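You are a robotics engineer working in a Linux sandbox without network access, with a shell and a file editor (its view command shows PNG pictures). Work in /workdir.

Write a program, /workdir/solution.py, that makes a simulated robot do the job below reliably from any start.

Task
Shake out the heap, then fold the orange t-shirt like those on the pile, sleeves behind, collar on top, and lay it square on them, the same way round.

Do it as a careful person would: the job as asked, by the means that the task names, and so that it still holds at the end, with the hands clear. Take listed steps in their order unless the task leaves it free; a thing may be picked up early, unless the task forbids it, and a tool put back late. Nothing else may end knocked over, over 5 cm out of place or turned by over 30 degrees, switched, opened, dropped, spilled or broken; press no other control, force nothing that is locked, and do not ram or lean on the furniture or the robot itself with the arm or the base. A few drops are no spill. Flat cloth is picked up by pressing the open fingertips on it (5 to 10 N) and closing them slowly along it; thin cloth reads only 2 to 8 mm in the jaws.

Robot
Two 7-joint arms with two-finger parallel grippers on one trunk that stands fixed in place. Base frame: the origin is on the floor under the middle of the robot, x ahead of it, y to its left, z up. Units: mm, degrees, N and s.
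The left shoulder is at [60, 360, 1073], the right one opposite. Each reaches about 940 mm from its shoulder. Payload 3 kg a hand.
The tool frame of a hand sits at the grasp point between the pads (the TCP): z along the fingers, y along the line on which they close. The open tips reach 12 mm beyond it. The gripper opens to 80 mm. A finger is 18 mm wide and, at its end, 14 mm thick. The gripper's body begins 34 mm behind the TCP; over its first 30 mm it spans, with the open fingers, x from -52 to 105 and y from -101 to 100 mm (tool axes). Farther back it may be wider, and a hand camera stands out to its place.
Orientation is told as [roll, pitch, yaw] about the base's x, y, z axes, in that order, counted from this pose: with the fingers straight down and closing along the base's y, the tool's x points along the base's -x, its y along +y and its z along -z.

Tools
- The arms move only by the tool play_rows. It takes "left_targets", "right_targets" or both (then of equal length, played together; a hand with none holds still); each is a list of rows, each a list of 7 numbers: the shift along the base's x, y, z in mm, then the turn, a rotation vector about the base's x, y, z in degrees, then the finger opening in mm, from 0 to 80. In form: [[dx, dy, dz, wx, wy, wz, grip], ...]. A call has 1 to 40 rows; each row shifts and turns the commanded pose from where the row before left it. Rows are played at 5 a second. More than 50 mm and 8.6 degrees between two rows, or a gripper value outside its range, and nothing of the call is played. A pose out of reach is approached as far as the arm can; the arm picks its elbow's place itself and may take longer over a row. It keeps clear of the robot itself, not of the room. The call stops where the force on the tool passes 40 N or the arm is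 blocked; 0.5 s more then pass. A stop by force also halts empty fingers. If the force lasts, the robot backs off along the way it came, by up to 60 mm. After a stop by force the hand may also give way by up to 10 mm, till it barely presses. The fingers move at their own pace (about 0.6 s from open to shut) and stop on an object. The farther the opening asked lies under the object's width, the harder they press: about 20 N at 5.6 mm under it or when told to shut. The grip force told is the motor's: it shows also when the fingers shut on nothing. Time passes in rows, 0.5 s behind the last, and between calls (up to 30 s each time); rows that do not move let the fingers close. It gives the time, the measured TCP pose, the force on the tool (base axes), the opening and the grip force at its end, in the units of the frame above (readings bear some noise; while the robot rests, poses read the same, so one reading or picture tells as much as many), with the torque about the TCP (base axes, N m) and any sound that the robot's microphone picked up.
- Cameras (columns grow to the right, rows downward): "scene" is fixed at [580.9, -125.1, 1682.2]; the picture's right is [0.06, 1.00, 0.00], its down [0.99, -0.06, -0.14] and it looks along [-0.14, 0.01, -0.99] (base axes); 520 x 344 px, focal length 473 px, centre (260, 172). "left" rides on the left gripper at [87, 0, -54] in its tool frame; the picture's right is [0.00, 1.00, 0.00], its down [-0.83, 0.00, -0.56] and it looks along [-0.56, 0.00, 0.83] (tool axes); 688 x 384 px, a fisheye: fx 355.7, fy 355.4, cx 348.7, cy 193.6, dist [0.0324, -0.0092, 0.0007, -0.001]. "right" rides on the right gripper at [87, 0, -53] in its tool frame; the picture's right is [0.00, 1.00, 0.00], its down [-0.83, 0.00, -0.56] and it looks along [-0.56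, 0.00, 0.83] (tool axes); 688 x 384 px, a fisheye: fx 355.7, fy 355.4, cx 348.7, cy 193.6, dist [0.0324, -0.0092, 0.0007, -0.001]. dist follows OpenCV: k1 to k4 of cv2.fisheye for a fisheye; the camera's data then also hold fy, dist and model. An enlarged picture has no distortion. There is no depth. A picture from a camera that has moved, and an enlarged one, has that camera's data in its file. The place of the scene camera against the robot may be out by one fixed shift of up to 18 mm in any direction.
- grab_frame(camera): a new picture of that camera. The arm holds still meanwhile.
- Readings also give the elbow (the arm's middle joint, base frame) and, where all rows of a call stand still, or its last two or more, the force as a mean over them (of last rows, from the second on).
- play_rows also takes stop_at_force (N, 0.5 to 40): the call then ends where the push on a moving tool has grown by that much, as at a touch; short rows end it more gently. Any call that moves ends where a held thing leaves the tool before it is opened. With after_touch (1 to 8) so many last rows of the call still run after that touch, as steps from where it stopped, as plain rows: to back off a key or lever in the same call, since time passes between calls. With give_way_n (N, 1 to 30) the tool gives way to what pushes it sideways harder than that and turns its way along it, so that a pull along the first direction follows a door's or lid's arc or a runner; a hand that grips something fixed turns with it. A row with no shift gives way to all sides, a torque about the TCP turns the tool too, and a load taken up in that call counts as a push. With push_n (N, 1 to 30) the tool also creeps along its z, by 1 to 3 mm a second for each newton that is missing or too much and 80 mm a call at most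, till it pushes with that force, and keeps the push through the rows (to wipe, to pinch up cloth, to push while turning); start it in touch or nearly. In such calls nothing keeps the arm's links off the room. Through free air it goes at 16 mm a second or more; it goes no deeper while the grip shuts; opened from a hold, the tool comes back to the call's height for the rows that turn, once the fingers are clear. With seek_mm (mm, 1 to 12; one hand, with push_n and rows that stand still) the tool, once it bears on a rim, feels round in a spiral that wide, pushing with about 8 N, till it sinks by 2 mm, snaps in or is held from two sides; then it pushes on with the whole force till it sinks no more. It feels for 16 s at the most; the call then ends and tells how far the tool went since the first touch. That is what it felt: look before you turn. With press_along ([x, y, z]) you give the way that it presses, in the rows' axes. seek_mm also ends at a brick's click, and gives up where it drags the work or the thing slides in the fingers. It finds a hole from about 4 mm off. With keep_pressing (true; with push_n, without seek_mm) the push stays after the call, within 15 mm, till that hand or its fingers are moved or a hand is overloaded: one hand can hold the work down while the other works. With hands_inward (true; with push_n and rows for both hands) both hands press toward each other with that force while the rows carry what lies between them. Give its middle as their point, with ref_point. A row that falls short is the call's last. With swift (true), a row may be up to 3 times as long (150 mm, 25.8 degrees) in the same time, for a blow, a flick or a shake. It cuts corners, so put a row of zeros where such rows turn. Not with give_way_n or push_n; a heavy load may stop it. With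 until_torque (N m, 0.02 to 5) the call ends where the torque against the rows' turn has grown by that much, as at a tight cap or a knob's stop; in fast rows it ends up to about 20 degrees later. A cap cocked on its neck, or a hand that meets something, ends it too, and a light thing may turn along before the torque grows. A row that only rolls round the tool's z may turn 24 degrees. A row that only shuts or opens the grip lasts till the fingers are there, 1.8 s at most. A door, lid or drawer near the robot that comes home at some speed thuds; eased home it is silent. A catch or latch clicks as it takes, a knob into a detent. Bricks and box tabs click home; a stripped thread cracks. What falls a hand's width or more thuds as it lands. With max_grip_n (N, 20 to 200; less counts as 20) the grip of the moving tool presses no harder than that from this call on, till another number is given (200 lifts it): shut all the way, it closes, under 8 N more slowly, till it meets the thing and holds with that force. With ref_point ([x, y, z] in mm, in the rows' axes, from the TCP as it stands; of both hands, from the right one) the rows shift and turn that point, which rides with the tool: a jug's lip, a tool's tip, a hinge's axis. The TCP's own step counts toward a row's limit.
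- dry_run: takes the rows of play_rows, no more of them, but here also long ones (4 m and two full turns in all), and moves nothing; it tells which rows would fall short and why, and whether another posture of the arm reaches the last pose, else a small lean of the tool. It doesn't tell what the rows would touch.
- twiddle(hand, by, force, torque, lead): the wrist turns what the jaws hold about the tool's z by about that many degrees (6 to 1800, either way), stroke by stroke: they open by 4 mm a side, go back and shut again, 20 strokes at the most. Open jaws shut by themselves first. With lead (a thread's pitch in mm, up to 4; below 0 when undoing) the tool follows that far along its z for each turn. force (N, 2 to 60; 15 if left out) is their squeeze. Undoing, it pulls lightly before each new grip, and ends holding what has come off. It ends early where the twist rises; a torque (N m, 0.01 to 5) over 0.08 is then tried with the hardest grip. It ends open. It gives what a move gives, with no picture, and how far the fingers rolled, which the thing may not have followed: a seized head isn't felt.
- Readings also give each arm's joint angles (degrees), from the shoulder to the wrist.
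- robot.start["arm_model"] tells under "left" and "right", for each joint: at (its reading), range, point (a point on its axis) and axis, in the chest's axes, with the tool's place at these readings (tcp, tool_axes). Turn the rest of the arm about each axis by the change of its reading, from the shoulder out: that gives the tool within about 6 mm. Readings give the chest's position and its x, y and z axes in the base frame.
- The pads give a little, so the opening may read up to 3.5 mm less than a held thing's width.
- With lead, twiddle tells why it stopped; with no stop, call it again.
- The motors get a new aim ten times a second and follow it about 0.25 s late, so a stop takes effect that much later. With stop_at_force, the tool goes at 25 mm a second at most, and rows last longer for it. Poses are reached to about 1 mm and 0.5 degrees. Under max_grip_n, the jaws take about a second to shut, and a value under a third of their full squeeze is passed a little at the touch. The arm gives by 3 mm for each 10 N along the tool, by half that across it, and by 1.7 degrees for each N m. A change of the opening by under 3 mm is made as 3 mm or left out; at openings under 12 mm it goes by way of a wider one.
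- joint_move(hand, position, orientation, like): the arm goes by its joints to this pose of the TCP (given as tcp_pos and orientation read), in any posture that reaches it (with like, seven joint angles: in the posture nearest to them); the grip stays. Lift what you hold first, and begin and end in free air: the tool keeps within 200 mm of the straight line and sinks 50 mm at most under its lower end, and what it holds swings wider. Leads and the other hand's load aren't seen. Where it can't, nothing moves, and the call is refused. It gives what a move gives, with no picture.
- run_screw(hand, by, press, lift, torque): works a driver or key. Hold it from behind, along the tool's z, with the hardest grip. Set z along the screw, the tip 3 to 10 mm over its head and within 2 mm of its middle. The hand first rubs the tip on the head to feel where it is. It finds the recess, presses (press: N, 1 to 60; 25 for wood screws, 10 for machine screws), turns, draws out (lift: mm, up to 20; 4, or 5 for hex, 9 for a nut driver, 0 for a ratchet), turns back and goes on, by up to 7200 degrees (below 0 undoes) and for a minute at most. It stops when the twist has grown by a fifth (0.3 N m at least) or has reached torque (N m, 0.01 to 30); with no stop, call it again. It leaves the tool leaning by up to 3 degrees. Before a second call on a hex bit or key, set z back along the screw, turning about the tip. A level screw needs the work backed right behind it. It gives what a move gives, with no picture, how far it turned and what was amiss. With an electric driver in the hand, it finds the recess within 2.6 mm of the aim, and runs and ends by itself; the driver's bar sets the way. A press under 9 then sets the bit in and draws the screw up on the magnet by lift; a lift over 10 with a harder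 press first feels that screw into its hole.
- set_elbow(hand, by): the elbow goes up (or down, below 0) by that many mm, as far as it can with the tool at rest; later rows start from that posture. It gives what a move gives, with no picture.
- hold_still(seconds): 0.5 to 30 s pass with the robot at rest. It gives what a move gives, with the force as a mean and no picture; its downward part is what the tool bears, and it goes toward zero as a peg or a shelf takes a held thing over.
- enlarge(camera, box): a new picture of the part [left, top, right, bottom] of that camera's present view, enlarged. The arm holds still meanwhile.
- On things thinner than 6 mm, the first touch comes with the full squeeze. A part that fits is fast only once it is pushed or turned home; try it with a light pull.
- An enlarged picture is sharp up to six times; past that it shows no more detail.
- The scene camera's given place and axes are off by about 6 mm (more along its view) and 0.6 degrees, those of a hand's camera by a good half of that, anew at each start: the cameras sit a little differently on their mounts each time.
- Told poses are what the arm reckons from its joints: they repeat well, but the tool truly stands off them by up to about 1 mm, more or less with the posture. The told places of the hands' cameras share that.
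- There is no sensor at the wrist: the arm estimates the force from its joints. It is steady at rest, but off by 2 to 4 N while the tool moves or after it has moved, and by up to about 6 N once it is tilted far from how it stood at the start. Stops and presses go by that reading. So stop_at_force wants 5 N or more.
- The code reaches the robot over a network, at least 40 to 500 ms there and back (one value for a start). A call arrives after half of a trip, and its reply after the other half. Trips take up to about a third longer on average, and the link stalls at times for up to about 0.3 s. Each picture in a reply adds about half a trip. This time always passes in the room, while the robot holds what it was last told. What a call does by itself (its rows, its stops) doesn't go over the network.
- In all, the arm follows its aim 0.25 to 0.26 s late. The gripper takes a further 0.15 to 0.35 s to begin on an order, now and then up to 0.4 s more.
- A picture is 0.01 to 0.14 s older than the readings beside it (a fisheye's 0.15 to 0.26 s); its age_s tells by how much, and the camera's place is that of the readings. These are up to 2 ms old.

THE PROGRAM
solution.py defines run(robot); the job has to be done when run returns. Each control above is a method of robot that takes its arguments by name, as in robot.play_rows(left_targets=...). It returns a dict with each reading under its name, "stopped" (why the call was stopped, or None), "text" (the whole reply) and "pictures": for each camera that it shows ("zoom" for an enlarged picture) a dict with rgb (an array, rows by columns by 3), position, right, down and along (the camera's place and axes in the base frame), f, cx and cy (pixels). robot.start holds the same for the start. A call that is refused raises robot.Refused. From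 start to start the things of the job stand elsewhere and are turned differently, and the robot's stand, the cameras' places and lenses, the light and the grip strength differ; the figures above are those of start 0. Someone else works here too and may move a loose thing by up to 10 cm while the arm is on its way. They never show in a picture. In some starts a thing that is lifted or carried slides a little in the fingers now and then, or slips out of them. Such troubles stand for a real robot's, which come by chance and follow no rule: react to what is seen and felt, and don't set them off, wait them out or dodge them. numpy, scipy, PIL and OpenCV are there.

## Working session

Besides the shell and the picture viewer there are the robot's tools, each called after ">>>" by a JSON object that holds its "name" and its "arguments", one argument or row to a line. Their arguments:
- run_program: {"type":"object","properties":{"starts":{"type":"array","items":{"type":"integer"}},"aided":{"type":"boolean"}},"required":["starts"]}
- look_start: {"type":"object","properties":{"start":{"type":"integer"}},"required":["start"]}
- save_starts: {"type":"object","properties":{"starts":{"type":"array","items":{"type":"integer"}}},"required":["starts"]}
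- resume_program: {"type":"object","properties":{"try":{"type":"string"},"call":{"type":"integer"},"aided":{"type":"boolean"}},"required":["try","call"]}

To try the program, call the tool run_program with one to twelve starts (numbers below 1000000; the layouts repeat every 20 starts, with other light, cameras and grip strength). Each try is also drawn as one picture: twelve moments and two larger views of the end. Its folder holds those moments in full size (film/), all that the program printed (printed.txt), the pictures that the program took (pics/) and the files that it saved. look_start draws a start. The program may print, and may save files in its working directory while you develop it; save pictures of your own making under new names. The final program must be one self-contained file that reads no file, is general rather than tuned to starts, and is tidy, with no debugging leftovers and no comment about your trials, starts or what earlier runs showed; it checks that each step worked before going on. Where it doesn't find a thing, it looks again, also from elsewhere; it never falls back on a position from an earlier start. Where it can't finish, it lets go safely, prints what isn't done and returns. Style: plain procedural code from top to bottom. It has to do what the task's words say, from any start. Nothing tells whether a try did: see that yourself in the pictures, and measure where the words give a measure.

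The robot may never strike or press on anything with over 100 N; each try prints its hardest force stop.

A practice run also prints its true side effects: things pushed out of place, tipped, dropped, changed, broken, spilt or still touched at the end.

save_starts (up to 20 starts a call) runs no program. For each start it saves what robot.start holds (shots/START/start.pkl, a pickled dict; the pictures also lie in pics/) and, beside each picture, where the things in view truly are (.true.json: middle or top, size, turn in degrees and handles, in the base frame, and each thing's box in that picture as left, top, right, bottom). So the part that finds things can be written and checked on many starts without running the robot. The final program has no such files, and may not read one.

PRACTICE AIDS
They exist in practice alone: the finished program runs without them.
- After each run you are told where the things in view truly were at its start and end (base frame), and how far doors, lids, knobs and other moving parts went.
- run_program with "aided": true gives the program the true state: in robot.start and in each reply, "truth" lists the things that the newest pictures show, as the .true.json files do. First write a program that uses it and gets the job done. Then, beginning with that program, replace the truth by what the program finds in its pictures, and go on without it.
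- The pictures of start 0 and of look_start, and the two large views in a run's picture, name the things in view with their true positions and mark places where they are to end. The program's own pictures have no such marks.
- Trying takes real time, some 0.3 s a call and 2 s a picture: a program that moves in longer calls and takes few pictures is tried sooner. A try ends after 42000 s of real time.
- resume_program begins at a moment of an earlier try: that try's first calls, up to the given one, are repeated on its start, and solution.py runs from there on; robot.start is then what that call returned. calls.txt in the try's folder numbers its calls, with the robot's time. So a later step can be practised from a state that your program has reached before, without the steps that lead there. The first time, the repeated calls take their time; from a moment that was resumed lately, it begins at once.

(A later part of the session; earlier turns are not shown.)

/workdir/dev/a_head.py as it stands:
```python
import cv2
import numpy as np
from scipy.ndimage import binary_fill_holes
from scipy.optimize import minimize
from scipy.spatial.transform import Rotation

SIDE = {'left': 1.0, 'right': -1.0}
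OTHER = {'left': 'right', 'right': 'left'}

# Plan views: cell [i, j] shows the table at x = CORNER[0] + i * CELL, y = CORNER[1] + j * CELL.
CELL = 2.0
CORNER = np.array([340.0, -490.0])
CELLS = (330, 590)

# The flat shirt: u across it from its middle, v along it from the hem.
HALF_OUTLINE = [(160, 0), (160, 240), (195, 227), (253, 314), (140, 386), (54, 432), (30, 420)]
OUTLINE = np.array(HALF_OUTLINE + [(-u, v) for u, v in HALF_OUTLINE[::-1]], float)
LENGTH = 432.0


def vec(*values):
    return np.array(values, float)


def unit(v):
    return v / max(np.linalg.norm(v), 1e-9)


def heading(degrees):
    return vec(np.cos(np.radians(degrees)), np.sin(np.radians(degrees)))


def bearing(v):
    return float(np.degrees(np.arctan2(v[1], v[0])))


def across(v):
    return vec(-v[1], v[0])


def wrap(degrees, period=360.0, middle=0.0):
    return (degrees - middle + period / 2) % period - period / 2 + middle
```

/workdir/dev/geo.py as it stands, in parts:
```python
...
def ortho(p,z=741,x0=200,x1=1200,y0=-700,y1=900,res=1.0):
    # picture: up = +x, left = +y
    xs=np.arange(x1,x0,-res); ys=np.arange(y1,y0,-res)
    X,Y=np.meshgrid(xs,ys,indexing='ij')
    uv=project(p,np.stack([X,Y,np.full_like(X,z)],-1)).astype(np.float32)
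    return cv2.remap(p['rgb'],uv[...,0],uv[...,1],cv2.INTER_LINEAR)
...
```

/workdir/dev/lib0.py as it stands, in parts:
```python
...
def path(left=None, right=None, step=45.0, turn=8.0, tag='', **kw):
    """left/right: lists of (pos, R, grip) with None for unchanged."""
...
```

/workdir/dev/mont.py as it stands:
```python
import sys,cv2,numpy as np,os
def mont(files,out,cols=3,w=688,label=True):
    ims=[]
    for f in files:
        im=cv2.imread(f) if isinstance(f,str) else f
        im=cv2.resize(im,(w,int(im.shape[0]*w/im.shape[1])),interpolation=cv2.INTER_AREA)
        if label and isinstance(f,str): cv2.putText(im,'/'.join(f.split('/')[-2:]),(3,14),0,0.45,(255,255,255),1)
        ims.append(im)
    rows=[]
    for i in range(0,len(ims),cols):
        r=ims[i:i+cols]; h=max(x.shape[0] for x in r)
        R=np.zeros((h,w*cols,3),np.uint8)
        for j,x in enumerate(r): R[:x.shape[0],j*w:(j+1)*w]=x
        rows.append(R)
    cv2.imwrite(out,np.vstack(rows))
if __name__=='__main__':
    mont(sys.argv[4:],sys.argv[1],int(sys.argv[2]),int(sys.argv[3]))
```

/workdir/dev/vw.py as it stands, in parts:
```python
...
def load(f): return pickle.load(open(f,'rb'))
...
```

```bash
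cd /workdir; cat dev/vw.py; ls runs/006_start8 runs/006_start8/pics | head -60; cat runs/006_start8/log.txt 2>/dev/null | cut -c1-230 | head -40; cat runs/006_start8/printed.txt | cut -c1-230 | head -50
```

```text
"""Viewing helpers: from vw import *"""
import sys,glob,pickle,re,os
sys.path.insert(0,'/workdir/dev')
from mont import mont
class Setback(Exception): pass
exec(open('/workdir/dev/a_head.py').read()); exec(open('/workdir/dev/b_see.py').read())
def show(p,mask,lie=None,txt='',pts=(),z=744,box=(20,290,60,400)):
    im=plan_view(p,z)[0].astype(np.uint8)[...,::-1].copy()
    if mask is not None: cv2.drawContours(im,cv2.findContours(mask.astype(np.uint8),cv2.RETR_LIST,cv2.CHAIN_APPROX_NONE)[0],-1,(0,255,0),1)
    if lie is not None:
        n=heading(lie[3])
        for pc in (cut(OUTLINE,n,lie[4]),cut(OUTLINE,-n,-lie[4])):
            if len(pc)>2: cv2.polylines(im,[np.int32(((on_table(lie,pc)-CORNER)/CELL)[:,::-1]*16)],True,(255,0,0),1,cv2.LINE_AA,shift=4)
    for k,q in enumerate(pts): cv2.circle(im,tuple(np.int32((np.array(q[:2])-CORNER)/CELL)[::-1].tolist()),2,(255,255,255) if k<2 else (0,0,0),-1)
    im=im[box[0]:box[1],box[2]:box[3]][::-1,::-1].copy(); cv2.putText(im,txt,(3,14),0,0.45,(0,0,0),1)
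    return im
def load(f): return pickle.load(open(f,'rb'))
def tile(f,box=(20,290,60,400),outline=False):
    p,T=load(f)[:2]; txt=re.sub(r'.*runs/\d+_start','',f)[:-4]
    if re.search('_(left|right|scene|zoom).pkl',f):
        im=p['rgb'][...,::-1].copy(); cv2.putText(im,txt,(3,20),0,0.7,(255,255,255),2); return im
    try: m=orange_patch(p,746)[0] if outline else None
    except Exception: m=None
    return show(p,m,None,txt,pts=T.get('small',{}).get('own_corners',[]) or [],z=746,box=box)
if __name__=='__main__':
    if os.path.exists('/tmp/m.png'): os.remove('/tmp/m.png')
    files=[f for a in sys.argv[3:] for f in sorted(glob.glob('/workdir/runs/'+a+'*.pkl'))]
    box=tuple(map(int,os.environ.get('BOX','20,290,60,400').split(',')))
    mont([tile(f,box) for f in files],'/tmp/m.png',int(sys.argv[1]),int(sys.argv[2]))
runs/006_start8:
01_hangA.pkl
01_hangA.png
02_hangB.pkl
02_hangB.png
03_held.pkl
03_held.png
04_hangA.pkl
04_hangA.png
05_hangB.pkl
05_hangB.png
06_held.pkl
06_held.png
07_spread.pkl
07_spread.png
08_top.pkl
08_top.png
09_topzoom.pkl
09_topzoom.png
10_top.pkl
10_top.png
11_held.pkl
11_held.png
12_spread.pkl
12_spread.png
13_top.pkl
13_top.png
14_topzoom.pkl
14_topzoom.png
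15_top.pkl
15_top.png
16_held.pkl
16_held.png
17_spread.pkl
17_spread.png
18_top.pkl
18_top.png
19_topzoom.pkl
19_topzoom.png
20_top.pkl
20_top.png
calls.txt
film
film.png
pics
printed.txt
solution.py

runs/006_start8/pics:
000_left.json
000_left.png
000_right.json
000_right.png
000_scene.json
000_scene.png
008_left.json
008_left.png
010_left.json
010_left.png
015_left.json
variant 8 fling push
[    6s real, clock 3.5] side (14 rows) stopped=None pics=[]
      left [470.8, 250.2, 990.2] [0.8, -80.0, -81.0] F [1.1, -0.4, -0.3] gap 70.0 0.0 J [69.6, -8.0, -81.0, 151.1, 79.5, 75.4, -148.6]
      right [514.4, -394.9, 1087.5] [0.0, 0.0, 0.0] F [-0.1, 0.0, -2.0] gap 80.1 0.0 J [-3.5, -16.6, -0.8, 134.2, -0.3, 62.4, -4.1]
      truth {'own_corners': [[622.0, -83.0, 741.0], [642.0, -133.0, 742.0], [624.0, -243.0, 741.0], [557.0, -87.0, 741.0]], 'neck': [614.0, -156.0, 796.0], 'lies_open': 0.18, 'top_z': 857.0}
[   20s real, clock 6.1] to top (10 rows) stopped=None pics=[]
      left [470.4, 250.4, 990.0] [0.8, -79.9, -80.9] F [1.5, -0.6, 0.1] gap 70.0 0.1 J [69.4, -8.1, -80.8, 151.1, 79.5, 75.1, -148.6]
      right [615.1, -126.2, 816.2] [0.0, 0.0, 0.0] F [-1.0, 0.5, -1.6] gap 50.1 0.0 J [13.2, 31.9, 9.5, 115.2, -9.0, 33.5, 28.9]
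      truth {'own_corners': [[622.0, -83.0, 741.0], [642.0, -133.0, 742.0], [624.0, -243.0, 741.0], [557.0, -87.0, 741.0]], 'neck': [622.0, -162.0, 788.0], 'lies_open': 0.18, 'top_z': 837.0}
[   93s real, clock 8.6] shut (1 rows) stopped=None pics=[]
      left [470.6, 250.5, 990.0] [0.7, -79.9, -80.8] F [1.3, -0.7, -0.1] gap 70.0 0.1 J [69.4, -8.1, -80.8, 151.1, 79.4, 75.2, -148.6]
      right [614.8, -126.8, 815.8] [0.0, 0.0, 0.0] F [0.0, -1.2, -0.7] gap 5.3 39.1 J [13.3, 31.9, 9.4, 115.3, -9.1, 33.5, 28.9]
      truth {'own_corners': [[622.0, -83.0, 741.0], [642.0, -133.0, 742.0], [624.0, -243.0, 741.0], [557.0, -87.0, 741.0]], 'neck': [629.0, -157.0, 787.0], 'lies_open': 0.18, 'top_z': 837.0}
[  250s real, clock 12.4] lift (16 rows) stopped=None pics=[]
      left [470.6, 250.4, 990.0] [0.7, -79.9, -80.8] F [2.1, 0.1, 0.1] gap 70.0 0.0 J [69.4, -8.1, -80.8, 151.1, 79.4, 75.1, -148.6]
      right [560.4, -30.7, 1451.0] [-0.1, -75.0, 69.8] F [-0.1, 1.1, -0.6] gap 4.8 38.8 J [24.0, -14.1, 1.2, 104.0, 69.2, 46.6, -75.2]
      truth {'own_corners': [[522.0, -3.0, 1106.0], [596.0, -7.0, 1140.0], [598.0, 60.0, 1319.0], [569.0, -79.0, 1237.0]], 'neck': [589.0, 6.0, 1457.0], 'lies_open': 0.09, 'top_z': 1501.0}
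[  348s real, clock 15.1] shake (10 rows) stopped=None pics=[]
      left [470.6, 250.5, 989.9] [0.7, -79.9, -80.8] F [-0.1, -0.8, 0.6] gap 70.0 0.1 J [69.4, -8.1, -80.8, 151.1, 79.4, 75.2, -148.6]
      right [560.4, -31.2, 1450.1] [0.3, -75.0, 69.8] F [0.4, 1.1, -0.6] gap 4.5 39.2 J [24.0, -14.1, 0.9, 104.0, 69.4, 47.2, -75.4]
      truth {'own_corners': [[521.0, -12.0, 1097.0], [604.0, -18.0, 1134.0], [598.0, 47.0, 1313.0], [567.0, -88.0, 1235.0]], 'neck': [587.0, 10.0, 1452.0], 'lies_open': 0.09, 'top_z': 1502.0}
[  365s real] snap hangA (384, 688, 3)
[  409s real, clock 17.0] pre (5 rows) stopped=None pics=[]
      left [493.4, 143.0, 1145.4] [0.6, -79.8, -80.6] F [1.6, 0.0, -0.2] gap 59.9 0.1 J [60.1, -29.2, -46.9, 146.3, 80.2, 50.2, -124.6]
      right [560.3, -30.3, 1450.0] [0.3, -75.0, 69.8] F [0.8, 2.3, 0.2] gap 4.5 38.9 J [24.0, -14.0, 1.0, 104.0, 69.4, 47.1, -75.4]
      truth {'own_corners': [[523.0, -14.0, 1096.0], [606.0, -20.0, 1134.0], [600.0, 48.0, 1313.0], [568.0, -88.0, 1235.0]], 'neck': [587.0, 11.0, 1452.0], 'lies_open': 0.09, 'top_z': 1501.0}
[  415s real] snap hangB (384, 688, 3)
[  466s real, clock 18.9] in (5 rows) stopped=None pics=[]
      left [523.8, -16.5, 1117.6] [-1.8, -80.1, -78.1] F [1.4, 1.0, -0.3] gap 59.9 0.1 J [72.9, -3.8, -43.7, 132.2, 107.5, 52.2, -132.6]
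      right [560.2, -30.1, 1450.1] [0.3, -75.0, 69.9] F [-1.2, -0.5, -0.8] gap 4.5 39.0 J [24.0, -14.0, 1.0, 104.0, 69.4, 47.1, -75.4]
      truth {'own_corners': [[526.0, -38.0, 1094.0], [612.0, -36.0, 1136.0], [601.0, 43.0, 1312.0], [570.0, -94.0, 1237.0]], 'neck': [587.0, 10.0, 1452.0], 'lies_open': 0.09, 'top_z': 1501.0}
[  631s real, clock 24.5] shut (1 rows) stopped=None pics=[]
      left [523.4, -16.2, 1117.2] [-1.8, -80.1, -78.0] F [1.6, 0.9, 0.1] gap 3.9 10.0 J [72.9, -3.9, -43.7, 132.3, 107.6, 52.2, -132.7]
      right [560.2, -30.5, 1450.1] [0.3, -75.0, 69.8] F [-1.5, 0.7, -1.3] gap 4.8 39.0 J [24.0, -14.0, 1.0, 104.0, 69.4, 47.1, -75.4]
      truth {'own_corners': [[519.0, -39.0, 1093.0], [600.0, -26.0, 1133.0], [595.0, 46.0, 1311.0], [570.0, -92.0, 1236.0]], 'neck': [587.0, 10.0, 1452.0], 'lies_open': 0.09, 'top_z': 1501.0}
[  637s real] snap held (384, 688, 3)
caught 0 335.2329637729558
[  679s real, clock 26.2] let go (1 rows) stopped=None pics=[]
      left [523.5, -16.5, 1117.2] [-1.9, -80.1, -77.9] F [1.6, 1.0, 0.0] gap 3.9 9.9 J [72.9, -3.9, -43.7, 132.3, 107.5, 52.2, -132.7]
      right [560.3, -30.5, 1450.1] [0.7, -74.9, 69.2] F [-0.9, 0.4, -0.8] gap 70.0 0.1 J [24.0, -14.1, 1.0, 104.0, 69.4, 46.9, -75.2]
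      truth {'own_corners': [[514.0, -34.0, 1095.0], [495.0, -12.0, 890.0], [648.0, 16.0, 752.0], [411.0, 8.0, 863.0]], 'neck': [527.0, -30.0, 742.0], 'lies_open': 0.14, 'top_z': 1141.0}
[  782s real, clock 30.3] swap (16 rows) stopped=None pics=[]
      left [559.9, -28.7, 1450.9] [0.7, -75.0, -70.8] F [0.7, -0.9, 0.1] gap 3.9 10.0 J [67.5, -11.1, -30.4, 100.4, 58.8, 35.0, -69.1]
      right [470.4, -309.6, 990.0] [-0.3, -80.3, 80.4] F [-1.9, 1.2, 0.2] gap 70.0 0.1 J [17.9, 1.9, -39.3, 147.6, 75.9, 88.5, -150.0]
      truth {'own_corners': [[553.0, -46.0, 1427.0], [566.0, -64.0, 1220.0], [581.0, -7.0, 1011.0], [532.0, -95.0, 1164.0]], 'neck': [567.0, -15.0, 1074.0], 'lies_open': 0.1, 'top_z': 1473.0}
[  848s real, clock 32.9] shake (10 rows) stopped=None pics=[]
      left [560.2, -29.1, 1450.0] [0.7, -75.1, -70.8] F [1.3, 0.4, 0.1] gap 3.9 9.7 J [68.9, -11.2, -31.6, 100.5, 58.6, 34.7, -69.2]
      right [470.3, -309.7, 990.2] [-0.1, -80.3, 80.1] F [-0.3, 1.6, 0.3] gap 70.0 0.0 J [17.9, 1.8, -39.3, 147.7, 75.8, 88.4, -149.9]
      truth {'own_corners': [[553.0, -46.0, 1426.0], [564.0, -66.0, 1217.0], [571.0, -9.0, 1008.0], [531.0, -95.0, 1162.0]], 'neck': [565.0, -20.0, 1071.0], 'lies_open': 0.1, 'top_z': 1472.0}
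[  856s real] snap hangA (384, 688, 3)
```

```bash
cd /workdir; cat dev/geo.py dev/mock.py dev/m7.py; sed -n 1,60p dev/lib0.py
```

```text
import numpy as np, cv2, pickle, json
from scipy.spatial.transform import Rotation as Rot
R0=np.diag([-1.,1,-1])
def ori(roll=0,pitch=0,yaw=0): return Rot.from_euler('xyz',[roll,pitch,yaw],degrees=True).as_matrix()@R0
def project(p,P):
    d=np.asarray(P,float)-np.asarray(p['position'])
    x,y,z=d@np.asarray(p['right']),d@np.asarray(p['down']),d@np.asarray(p['along'])
    if p.get('model')=='fisheye':
        r=np.hypot(x,y)+1e-9; t=np.arctan2(r,z); k=p['dist']
        s=t*(1+k[0]*t**2+k[1]*t**4+k[2]*t**6+k[3]*t**8)/r
        s=np.where(t<1.3,s,1e3)
    else: s=1/np.maximum(z,1e-6)
    return np.stack([p['cx']+p['f']*x*s,p['cy']+p.get('fy',p['f'])*y*s],-1)
def ortho(p,z=741,x0=200,x1=1200,y0=-700,y1=900,res=1.0):
    # picture: up = +x, left = +y
    xs=np.arange(x1,x0,-res); ys=np.arange(y1,y0,-res)
    X,Y=np.meshgrid(xs,ys,indexing='ij')
    uv=project(p,np.stack([X,Y,np.full_like(X,z)],-1)).astype(np.float32)
    return cv2.remap(p['rgb'],uv[...,0],uv[...,1],cv2.INTER_LINEAR)
def load(f):
    p=json.load(open(f[:-4]+'.json')); p['rgb']=cv2.imread(f)[...,::-1].copy(); return p
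_s=pickle.load(open('/workdir/shots/0/start.pkl','rb')); AM=_s['arm_model']; CH=np.array([0,0,1073.])
def fk(h,q,full=False):
    m=AM[h]; R=np.eye(3); t=np.zeros(3); pts=[];axs=[]
    for i in range(7):
        a=R@np.array(m['axis'][i]); a/=np.linalg.norm(a); p=R@np.array(m['point'][i])+t
        pts.append(p+CH);axs.append(a)
        Q=Rot.from_rotvec(a*np.radians(q[i]-m['at'][i])).as_matrix()
        R=Q@R; t=Q@(t-p)+p
    P=R@np.array(m['tcp'])+t+CH; T=R@np.array(m['tool_axes']).T
    return (P,T,np.array(pts),np.array(axs)) if full else (P,T)
def ik(h,P,T,q=None,it=60):
    m=AM[h]; q=np.array(m['at'] if q is None else q,float); lo,hi=np.array(m['range']).T
    for _ in range(it):
        p,t,pts,axs=fk(h,q,True)
        e=np.r_[(P-p)/300,Rot.from_matrix(T@t.T).as_rotvec()]
        if np.linalg.norm(e)<1e-3: break
        J=np.vstack([np.cross(axs,p-pts).T/300,axs.T])
        w=np.ones(7)
        for _ in range(2):
            Jw=J*w; dq=np.degrees(w*(Jw.T@np.linalg.solve(Jw@Jw.T+1e-3*np.eye(6),e)))
            w=np.where(((q>=hi-1)&(dq>0))|((q<=lo+1)&(dq<0)),0,w)
        if _==0 or True:
            N=np.eye(7)-np.linalg.pinv(J,1e-3)@J; dq=dq+(N@np.array([0,0,-0.15*q[2],0,0,0,0]) if np.linalg.norm(e)>0.02 else 0)
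        dq*=min(1,15/np.abs(dq).max())
        q=np.clip(q+dq,lo+1,hi-1)
    return q,np.linalg.norm(e[:3])*300,np.degrees(np.linalg.norm(e[3:]))
"""kinematic mock: python3 dev/mock.py variant kind"""
import sys,os; sys.path.insert(0,'/workdir/dev')
import geo, numpy as np, cv2, pickle
from scipy.spatial.transform import Rotation as Rot
from scipy.spatial.distance import cdist
def body(h,q):
    P,T,pts,ax=geo.fk(h,q,True); S=[]
    def cap(a,b,r):
        for t in np.linspace(0,1,8): S.append([*(a+t*(b-a)),r])
    cap(pts[3],pts[4],55); cap(pts[4],P-T[:,2]*207,55); cap(P-T[:,2]*260,P-T[:,2]*110,48)
    cap(P-T[:,2]*66-T[:,1]*70,P-T[:,2]*66+T[:,1]*70,34); cap(P-T[:,2]*66,P-T[:,2]*66+T[:,0]*85,28); cap(P,P-T[:,2]*40,14)
    return np.array(S)
class Refused(Exception): pass
class Robot:
    Refused=Refused
    def __init__(s,k):
        st=pickle.load(open(f'/workdir/shots/{k}/start.pkl','rb')); s.start=st; s.t=0
        s.q={h:np.array(st[h+'_joint angles'],float) for h in('left','right')}
        s.P={};s.T={};s.g={}
        for h in s.q: s.P[h]=np.array(st[h+'_tcp_pos'],float); s.T[h]=geo.ori(*st[h+'_orientation']); s.g[h]=80
        s.floor=754.6
    def reply(s):
        r={'clock':s.t,'stopped':None,'text':'','pictures':{}}
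        for h in s.q:
            r[h+'_tcp_pos']=s.P[h].copy(); r[h+'_orientation']=Rot.from_matrix(s.T[h]@geo.R0.T).as_euler('xyz',degrees=True)
            r[h+'_finger_gap']=max(s.g[h],3); r[h+'_wrist_force']=[0,0,0]; r[h+'_joint angles']=s.q[h]; r[h+'_grip_force']=0
        return r
    def play_rows(s,left_targets=None,right_targets=None,**o):
        R={h:v for h,v in(('left',left_targets),('right',right_targets)) if v}
        n=len(next(iter(R.values()))); assert n<=40 and all(len(v)==n for v in R.values())
        k=3 if o.get('swift') else 1; worst=0; near=1e9; low=1e9; lim=''
        if o.get('push_n'):
            for h in R: s.P[h]=s.P[h]+s.T[h][:,2]*min(80,(s.P[h][2]-s.floor)/-s.T[h][2,2])
        for i in range(n):
            for h in R:
                row=np.array(R[h][i]); assert np.linalg.norm(row[:3])<=50*k and np.linalg.norm(row[3:6])<=8.6*k and 0<=row[6]<=80,row
                s.P[h]=s.P[h]+row[:3]; s.T[h]=Rot.from_rotvec(row[3:6],degrees=True).as_matrix()@s.T[h]; s.g[h]=row[6]
                s.q[h],e,a=geo.ik(h,s.P[h],s.T[h],s.q[h],30); worst=max(worst,e+3*a)
                lo,hi=np.array(geo.AM[h]['range']).T
                for j in np.where((s.q[h]<lo+4)|(s.q[h]>hi-4))[0]: lim=f'{h} J{j+1}={s.q[h][j]:.0f}'
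                low=min(low,min((s.P[h]+s.T[h]@[x,y,-34])[2] for x,y in((-32,101),(32,101),(-32,-101),(32,-101),(105,30),(105,-30),(-52,0))))
            A,B=body('left',s.q['left']),body('right',s.q['right'])
            near=min(near,(cdist(A[:,:3],B[:,:3])-A[:,3:]-B[:,3]).min())
        s.t+=n*0.2+0.7
        f=sys._getframe(1); who=[]
        while f and f.f_code.co_name!='run':
            if f.f_code.co_name not in('play','glide'): who.append(f.f_code.co_name)
            f=f.f_back
        s.w=getattr(s,'w',0)+bool(worst>3 or near<18 or low<742 or lim)
        if (worst>3 or near<18 or low<742 or lim) and s.w<=3: print('  !! t=%.0f'%s.t,'<'.join(who),'miss %.0f near %.0f low %.0f'%(worst,near,low),lim,*[np.round(s.P[h]) for h in R])
        return s.reply()
    def grab_frame(s,camera):
        r=s.reply(); r['pictures']={camera:{}}; s.t+=0.4; return r
    def hold_still(s,seconds): s.t+=seconds; return s.reply()
def load():
    G={}; exec(compile(open('/workdir/solution.py').read(),'solution.py','exec'),G); return G
def poly(G,pts):
    m=np.zeros(G['CELLS'],np.uint8); cv2.fillPoly(m,[np.int32(((np.array(pts)-G['CORNER'])/G['CELL'])[:,::-1])],1); return m>0
def rect(G,c,a,L,W):
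    b=G['across'](a); return poly(G,[c+s*a*L/2+t*b*W/2 for s,t in((1,1),(1,-1),(-1,-1),(-1,1))])
from mock import *
os.makedirs('/tmp/mock',exist_ok=True); os.chdir('/tmp/mock')
def trial(k,hyp,up):
    print('== layout',k,'hyp',hyp,'up',up); open('log.txt','w')
    G=load(); R=Robot(k); vec=G['vec']; M={}
    G['save']=lambda *a:None; G['front_is_up']=lambda *a:up or M.get('s',0)>1
    P=[t for t in __import__('json').load(open(f'/workdir/shots/{k}/pics/000_scene.true.json')) if 0] if 0 else None
    G['DEV']['truth']['folde_top']={'centre':[(570,640)[k%2],(390,460)[k//2%2],771],'yaw':-90+(27,-29,0)[k%3]}; G['DEV']['truth']['small']={}
    def patch(p,z):
        f=sys._getframe(2); run=f
        while run.f_code.co_name!='run': run=run.f_back
        V=run.f_locals; tag=G['DEV']['tag']
        if tag=='heap':
            if f.f_locals['name']=='right': return poly(G,[(520,-200),(700,-240),(710,-80),(560,-30)])
            e=G['spot_of']('right'); d=G['unit'](vec(470,190)-e); M['n']=M.get('n',0)+1
            return poly(G,[e,e+300*d+60*G['across'](d),e+(490 if M['n']>k%2 else 400)*d,e+300*d-60*G['across'](d)])
        if tag=='spread':
            M['s']=M.get('s',0)+1
            if M['s']>1: return G['silhouette'](vec(635,-25+(44,-44)[hyp%2],(0,180)[hyp%2],(0,180)[k//2%2],128))>0
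            a,b=vec(440,215),vec(440,-255); A,C=vec(145,15),vec(-235,310)
            g=[(A,C),(C,A),(A*(-1,1),C*(-1,1)),(C*(-1,1),A*(-1,1)),(C,C*(-1,1))][hyp]
            n=-G['across'](G['unit'](g[1]-g[0])); lie=vec(0,0,G['bearing'](b-a)-G['bearing'](g[1]-g[0]),G['bearing'](n),g[0]@n)
            lie[:2]=(a+b)/2-G['on_table'](lie,(g[0]+g[1])/2); return G['silhouette'](lie)>0
        if tag=='strip': return rect(G,vec(645,-45),V['collar'],432,182)
        return rect(G,vec(665,0),vec(1,0),215,182)
    G['orange_patch']=lambda p,z:(patch(p,z),None)
    G['run'](R); print('   clock',R.t)
    for l in open('log.txt'):
        if any(w in l for w in ('END','File','Error','way  ')): print(l.rstrip())
for a in [(0,0,0),(1,1,0),(2,2,0),(3,3,1),(4,4,1),(5,0,1),(8,1,1),(10,0,0)]: trial(*a)
import time, pickle
import numpy as np
import cv2
from scipy.spatial.transform import Rotation as Rot, Slerp

R0 = np.diag([-1.0, 1.0, -1.0])
S = {}

def ori(roll=0, pitch=0, yaw=0):
    return Rot.from_euler('xyz', [roll, pitch, yaw], degrees=True).as_matrix() @ R0

def take(r):
    S['last'] = r
    for h in ('left', 'right'):
        if h + '_tcp_pos' in r:
            S[h] = (np.array(r[h + '_tcp_pos'], float), ori(*r[h + '_orientation']))
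    return r

def begin(robot):
    S['robot'] = robot
    take(robot.start)
    S['grip'] = {h: (80.0 if robot.start[h + '_finger_gap'] > 70 else (0.0 if robot.start[h + '_finger_gap'] < 12 else robot.start[h + '_finger_gap'])) for h in ('left', 'right')}
    S['t0'] = time.time()
    S['n'] = 0

def brief(tag, r):
    t = [x for x in r.get('truth', []) if x['name'].startswith('small')]
    print('[%5.0fs real, clock %.1f] %s stopped=%s pics=%s' % (time.time() - S['t0'], r.get('clock', -1), tag, r['stopped'], list(r.get('pictures', {}))))
    for h in ('left', 'right'):
        if h + '_tcp_pos' in r:
            print('     ', h, r[h + '_tcp_pos'], r[h + '_orientation'], 'F', r[h + '_wrist_force'], 'gap', r[h + '_finger_gap'], r[h + '_grip_force'], 'J', r.get(h + '_joint angles'))
    if t:
        print('      truth', {k: t[0].get(k) for k in ('own_corners', 'neck', 'lies_open', 'top_z')})

def path(left=None, right=None, step=45.0, turn=8.0, tag='', **kw):
    """left/right: lists of (pos, R, grip) with None for unchanged."""
    ways = {h: w for h, w in (('left', left), ('right', right)) if w}
    rows = {h: [] for h in ways}
    cur = {h: S[h] for h in ways}
    grip = dict(S['grip'])
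    for k in range(max(len(w) for w in ways.values())):
        seg = {}
        n = 1
        for h, w in ways.items():
            p, R, g = (list(w[k]) + [None] * 3)[:3] if k < len(w) else (None, None, None)
            p = cur[h][0] if p is None else np.array(p, float)
            R = cur[h][1] if R is None else R
            d = p - cur[h][0]
            rv = Rot.from_matrix(R @ cur[h][1].T).as_rotvec(degrees=True)
            n = max(n, int(np.ceil(np.linalg.norm(d) / step)), int(np.ceil(np.linalg.norm(rv) / turn)))
            seg[h] = (d, rv)
            cur[h] = (p, R)
            if g is not None:
                grip[h] = g
        for h in ways:
            rows[h] += [list(map(float, [*(seg[h][0] / n), *(seg[h][1] / n), grip[h]]))] * n
    S['grip'] = grip
    return play(rows, tag, **kw)

def play(rows, tag='', **kw):
```

```bash
cd /workdir; cat dev/mont.py; python3 - <<'E'
import sys,glob,cv2
sys.path.insert(0,'dev')
from mont import mont
fs=[]
for k in (8,9,10,11):
    fs+=sorted(glob.glob(f'runs/006_start{k}/0[1-6]_*.png'))
ims=[cv2.imread(f) for f in fs]
mont(ims,'/tmp/m.png',6,330)
E
```

```text
import sys,cv2,numpy as np,os
def mont(files,out,cols=3,w=688,label=True):
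    ims=[]
    for f in files:
        im=cv2.imread(f) if isinstance(f,str) else f
        im=cv2.resize(im,(w,int(im.shape[0]*w/im.shape[1])),interpolation=cv2.INTER_AREA)
        if label and isinstance(f,str): cv2.putText(im,'/'.join(f.split('/')[-2:]),(3,14),0,0.45,(255,255,255),1)
        ims.append(im)
    rows=[]
    for i in range(0,len(ims),cols):
        r=ims[i:i+cols]; h=max(x.shape[0] for x in r)
        R=np.zeros((h,w*cols,3),np.uint8)
        for j,x in enumerate(r): R[:x.shape[0],j*w:(j+1)*w]=x
        rows.append(R)
    cv2.imwrite(out,np.vstack(rows))
if __name__=='__main__':
    mont(sys.argv[4:],sys.argv[1],int(sys.argv[2]),int(sys.argv[3]))
```

View /tmp/m.png

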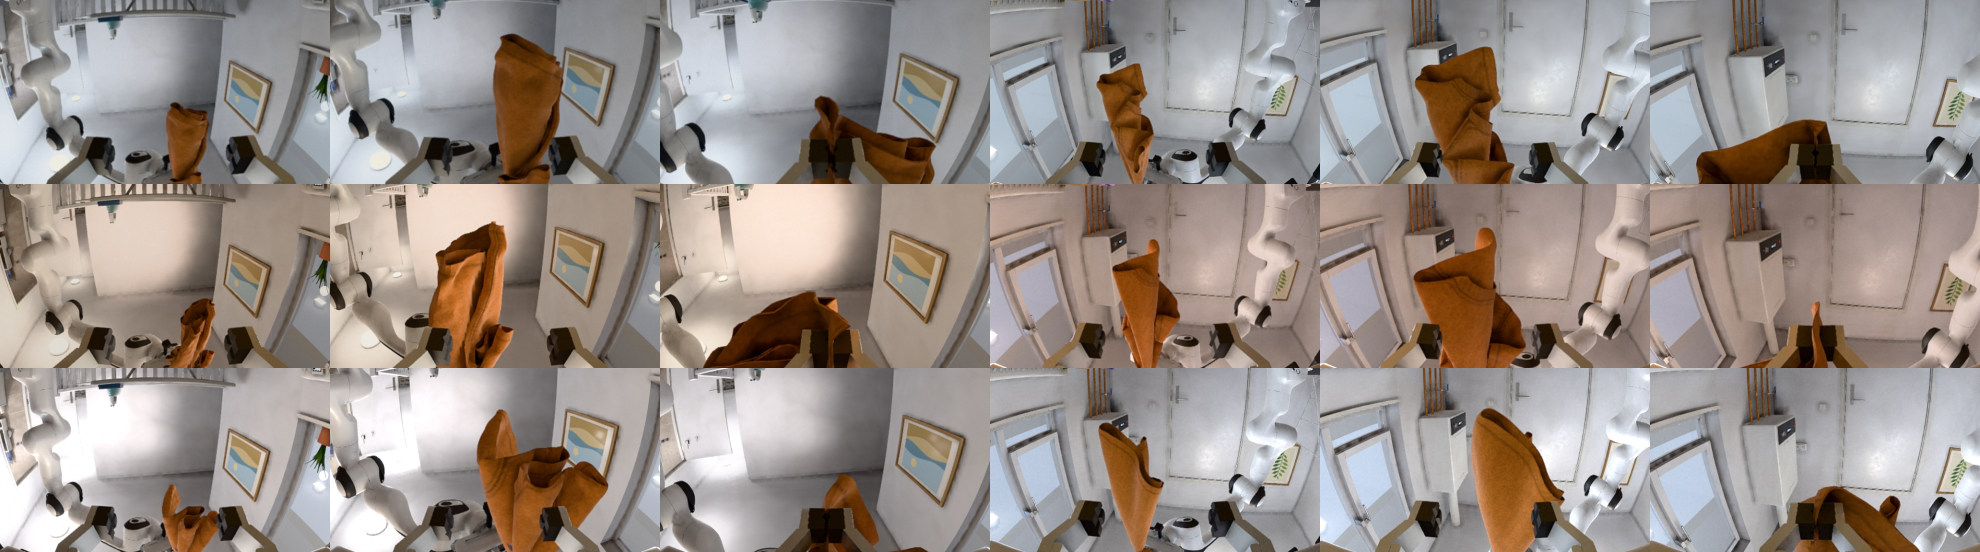

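```bash
cd /workdir; grep -h " strip \|variant" runs/012_start{0,6,8,10}/log.txt | cut -c1-150; grep -h "strip \[" runs/011_start*/log.txt | cut -c1-150; ls runs/012_start0/*.pkl | xargs -n1 basename | tr '\n' ' '; python3 - <<'E'
import pickle,glob
f=sorted(glob.glob('runs/012_start0/*.pkl'))
p,T=pickle.load(open(f[0],'rb')); print(T['folde_top']); print(T.get('folde'))
p,T=pickle.load(open([x for x in f if 'tow' in x][0],'rb')); print(T['small'])
E
BOX=30,270,110,350 python3 dev/vw.py 4 480 '012_start0/*_strip' '012_start6/*_strip' '012_start8/*_strip' '012_start10/*_strip'
```

```text
   0   0.0 variant 0 40 10 slope=1.0 back=215 lean=0 line=86 peel=0 taut=10
3139 174.2 pic 18 strip [[537,105,742],[493,109,742],[721,-136,747],[668,-168,741]] [714,-239,742] 0.570 770
3139 174.2 strip [616,-49.3] -60.4 428 204 fill 0.948
   0   0.0 variant 6 90 30 slope=1.2 back=235 lean=14 line=91 peel=0 taut=10
3551 213.6 pic 23 strip [[445,-191,742],[586,-216,752],[624,73.0,741],[713,44.0,745]] [719,141,742] 0.550 771
3551 213.6 strip [620,-52.8] 59.7 422 206 fill 0.905
   0   0.0 variant 8 90 10 slope=1.0 back=215 lean=0 line=86 peel=120 taut=10
2507 137.0 pic 15 strip [[579,209,742],[471,132,741],[731,-111,747],[619,-130,741]] [705,-208,742] 0.540 767
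2507 137.0 strip [615,-25.2] -59.0 421 204 fill 0.906
   0   0.0 variant 10 90 30 slope=1.2 back=235 lean=0 line=91 peel=0 taut=20
3826 229.8 pic 21 strip [[583,188,748],[433,93.0,742],[674,-122,745],[604,-106,741]] [725,-187,752] 0.520 779
3826 229.8 strip [606,-28.2] -62.7 402 212 fill 0.891
3334 219.2 pic 26 strip [[455,-170,750],[503,-210,742],[664,66.0,741],[713,48.0,745]] [766,111,764] 0.450 781
3334 219.2 strip [618,-41.6] 56.3 423 177 fill 0.887
3503 221.1 pic 28 strip [[467,-183,752],[550,-234,742],[638,85.0,741],[739,56.0,745]] [743,129,742] 0.480 772
3503 221.1 strip [616,-34.6] 61.0 411 177 fill 0.921
01_pile.pkl 02_heap.pkl 03_pinch_right.pkl 04_heap.pkl 05_pinch_right.pkl 06_heap.pkl 07_pinch_left.pkl 08_spread.pkl 09_pinch_left.pkl 10_pinch_right.pkl 11_spread.pkl 12_pinch_right.pkl 13_pinch_left.pkl 14_pinch_right.pkl 15_pinch_left.pkl 16_pinch_right.pkl 17_turn2_scene.pkl 18_strip.pkl 19_pinch_left.pkl 20_pinch_right.pkl 21_hang3_left.pkl 22_tow.pkl 23_tow.pkl 24_tow.pkl 25_tow.pkl 26_placed.pkl 27_placed.pkl {'name': 'folded t-shirt', 'centre': [594.0, 464.0, 771.0], 'size': [189.0, 229.0, 21.0], 'yaw': -66.0, 'tilt': 0, 'foot_top_z': [761.0, 782.0]}
{'name': 'folded t-shirt', 'centre': [606.0, 460.0, 750.0], 'size': [189.0, 229.0, 21.0], 'yaw': -69.0, 'tilt': 0, 'foot_top_z': [738.0, 762.0]}
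{'name': 'small t-shirt', 'centre': [730.0, 113.0, 754.0], 'corners': [[874.0, 121.0, 764.0], [759.0, 242.0, 746.0], [588.0, 139.0, 762.0], [664.0, -34.0, 747.0]], 'top_z': 780.0, 'own_corners': [[844.0, 83.0, 745.0], [714.0, 42.0, 745.0], [743.0, 50.0, 752.0], [846.0, 105.0, 752.0]], 'lies_open': 0.35, 'neck': [769.0, -12.0, 745.0]}
```

View /tmp/m.png

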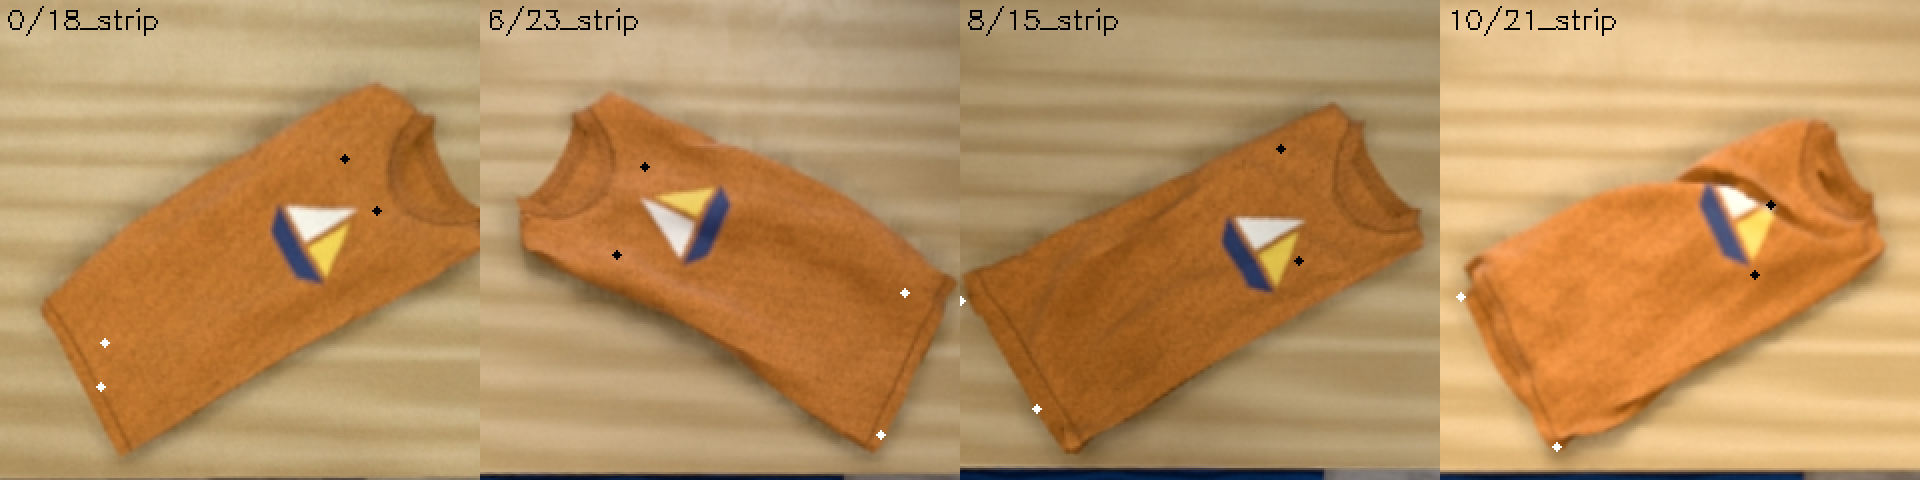

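```bash
cd /workdir; cat > /tmp/pv.py <<'E'
import sys; sys.path.insert(0,'dev')
from vw import *
import geo
ims=[]
for k in (0,1,3,6,8,11):
    p,T=load(glob.glob(f'runs/012_start{k}/01_*.pkl')[0])
    P=T['folde_top']; c=P['centre']
    x0,y0=c[0]-170,c[1]-170
    im=geo.ortho(p,772,x0,x0+340,y0,y0+340,0.7)[...,::-1].copy()
    for t,col in ((P,(0,255,255)),(T['folde'],(255,0,255))):
        w=heading(t['yaw']+90); a=across(w)
        pts=np.array([vec(*t['centre'][:2])+s*w*t['size'][1]/2+u*a*t['size'][0]/2 for s,u in((1,1),(1,-1),(-1,-1),(-1,1))])
        cv2.polylines(im,[np.int32(np.c_[y0+340-pts[:,1],x0+340-pts[:,0]]/0.7*16)],True,col,1,cv2.LINE_AA,shift=4)
    ims.append(im); print(k,P['size'],T['folde']['centre'],c)
mont(ims,'/tmp/m.png',3,486)
E
python3 /tmp/pv.py
```

```text
0 [189.0, 229.0, 21.0] [606.0, 460.0, 750.0] [594.0, 464.0, 771.0]
1 [189.0, 229.0, 21.0] [601.0, 456.0, 750.0] [597.0, 464.0, 771.0]
3 [189.0, 229.0, 21.0] [644.0, 386.0, 750.0] [632.0, 390.0, 771.0]
6 [189.0, 229.0, 21.0] [642.0, 386.0, 750.0] [630.0, 390.0, 771.0]
8 [189.0, 229.0, 21.0] [637.0, 431.0, 750.0] [625.0, 437.0, 771.0]
11 [189.0, 229.0, 21.0] [574.0, 372.0, 750.0] [563.0, 382.0, 771.0]
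```

View /tmp/m.png

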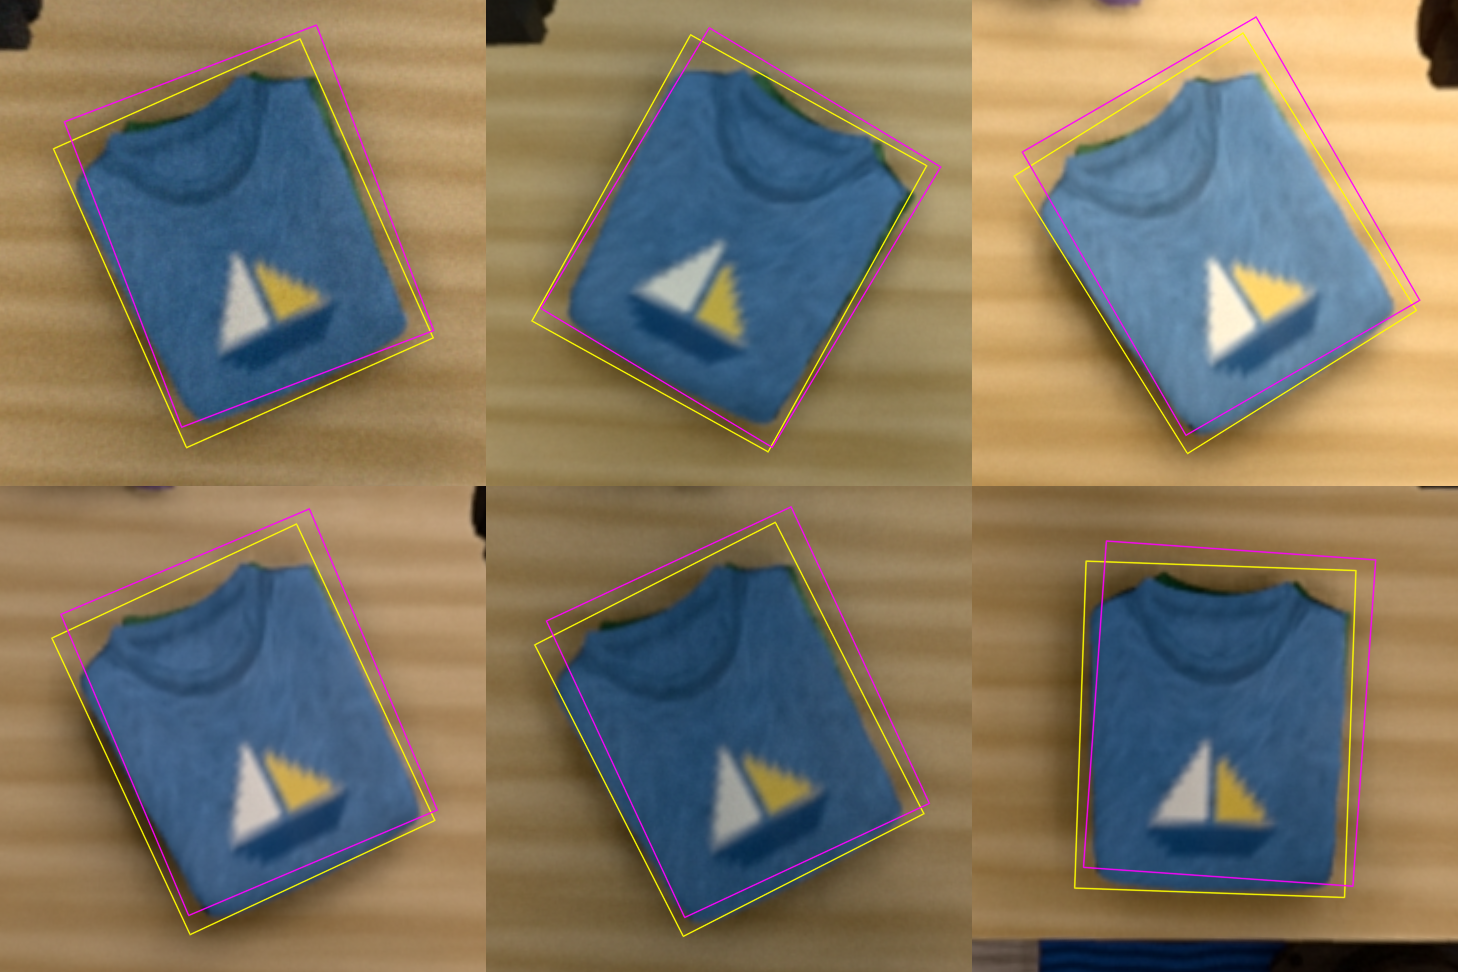

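```bash
cd /workdir; cat > /tmp/pl.py <<'E'
import json,glob,numpy as np
def h(a): return np.array([np.cos(np.radians(a)),np.sin(np.radians(a))])
S=np.array([60,-360]); out={}
for k in range(20):
    P=None
    for f in glob.glob(f'/workdir/shots/{k}/pics/*.true.json'):
        J=json.load(open(f)); J=J if isinstance(J,list) else J.get('things',J)
        for t in J:
            if t['name'].startswith('folded') and t['centre'][2]>765: P=t
    if P is None: print(k,'?'); continue
    c=np.array(P['centre'][:2]); th=P['yaw']+90; w=h(th); l=h(th+90); out[k]=(*c,th)
    fin=c-100*w-70*l
    d=lambda p,z:np.hypot(np.linalg.norm(p-S),z-1073)
    st=c+125*w-70*l
    tilts=[t for t in range(0,70) if d(fin+215*np.cos(np.radians(t))*h(th-t),800+215*np.cos(np.radians(t)))<915]
    sy=[s for s in range(0,400,5) if d(st-(0,s),1030)<900 and d(fin-(0,s),815)<900][0]
    sr=[s for s in range(0,400,5) if d(st-s*h(70),1030)<900 and d(fin-s*h(70),815)<900][0]
    print(k,c,th,'final %.0f start %.0f'%(d(fin,815),d(st,1030)),'tilt',tilts[:1],'shift y',sy,'shift70',sr)
import pickle; pickle.dump(out,open('/workdir/dev/piles.pkl','wb'))
E
python3 /tmp/pl.py; python3 -c "
import pickle; s=pickle.load(open('/workdir/shots/0/start.pkl','rb')); print(s['arm_model']['left'])"
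```

```text
0 [594. 464.] 24.0 final 898 start 1057 tilt [45] shift y 220 shift70 170
1 [597. 464.] -29.0 final 947 start 933 tilt [5] shift y 60 shift70 50
2 ?
3 ?
4 ?
5 ?
6 [630. 390.] 25.0 final 861 start 1028 tilt [38] shift y 195 shift70 145
7 ?
8 [625. 437.] 27.0 final 894 start 1063 tilt [48] shift y 240 shift70 180
9 [593. 415.] -9.0 final 875 start 943 tilt [8] shift y 65 shift70 50
10 [621. 396.] 21.0 final 859 start 1018 tilt [34] shift y 175 shift70 135
11 [563. 382.] -2.0 final 827 start 916 tilt [0] shift y 25 shift70 20
12 ?
13 [647. 392.] 9.0 final 872 start 1008 tilt [28] shift y 170 shift70 125
14 ?
15 ?
16 [588. 393.] -7.0 final 853 start 929 tilt [3] shift y 45 shift70 35
17 [604. 434.] 26.0 final 880 start 1045 tilt [42] shift y 210 shift70 160
18 [624. 391.] 11.0 final 858 start 995 tilt [25] shift y 145 shift70 110
19 [618. 387.] -4.0 final 860 start 953 tilt [11] shift y 80 shift70 60
{'at': [18.26, 14.98, 4.79, 108.7, -1.49, 56.39, 23.67], 'range': [[-164.0, 164.0], [-99.0, 99.0], [-164.0, 164.0], [6.0, 174.0], [-164.0, 164.0], [-33.0, 179.0], [-209.0, 119.0]], 'point': [[60.0, 360.0, 0.0], [60.0, 360.0, 0.0], [137.6, 334.4, 305.3], [210.8, 303.0, 284.0], [546.2, 158.0, 140.1], [546.2, 158.0, 140.1], [626.8, 122.6, 33.1]], 'axis': [[0.0, 0.0, -1.0], [0.3133, 0.9496, 0.0], [-0.2454, 0.081, -0.966], [0.3889, 0.921, -0.0216], [-0.7624, 0.3349, 0.5537], [0.4022, 0.9156, 0.0], [0.0001, -0.0001, 1.0]], 'slides': [False, False, False, False, False, False, False], 'tcp': [626.8, 122.6, -66.9], 'tool_axes': [[-1.0, 0.0008, 0.0001], [0.0008, 1.0, 0.0001], [-0.0001, 0.0001, -1.0]]}
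```

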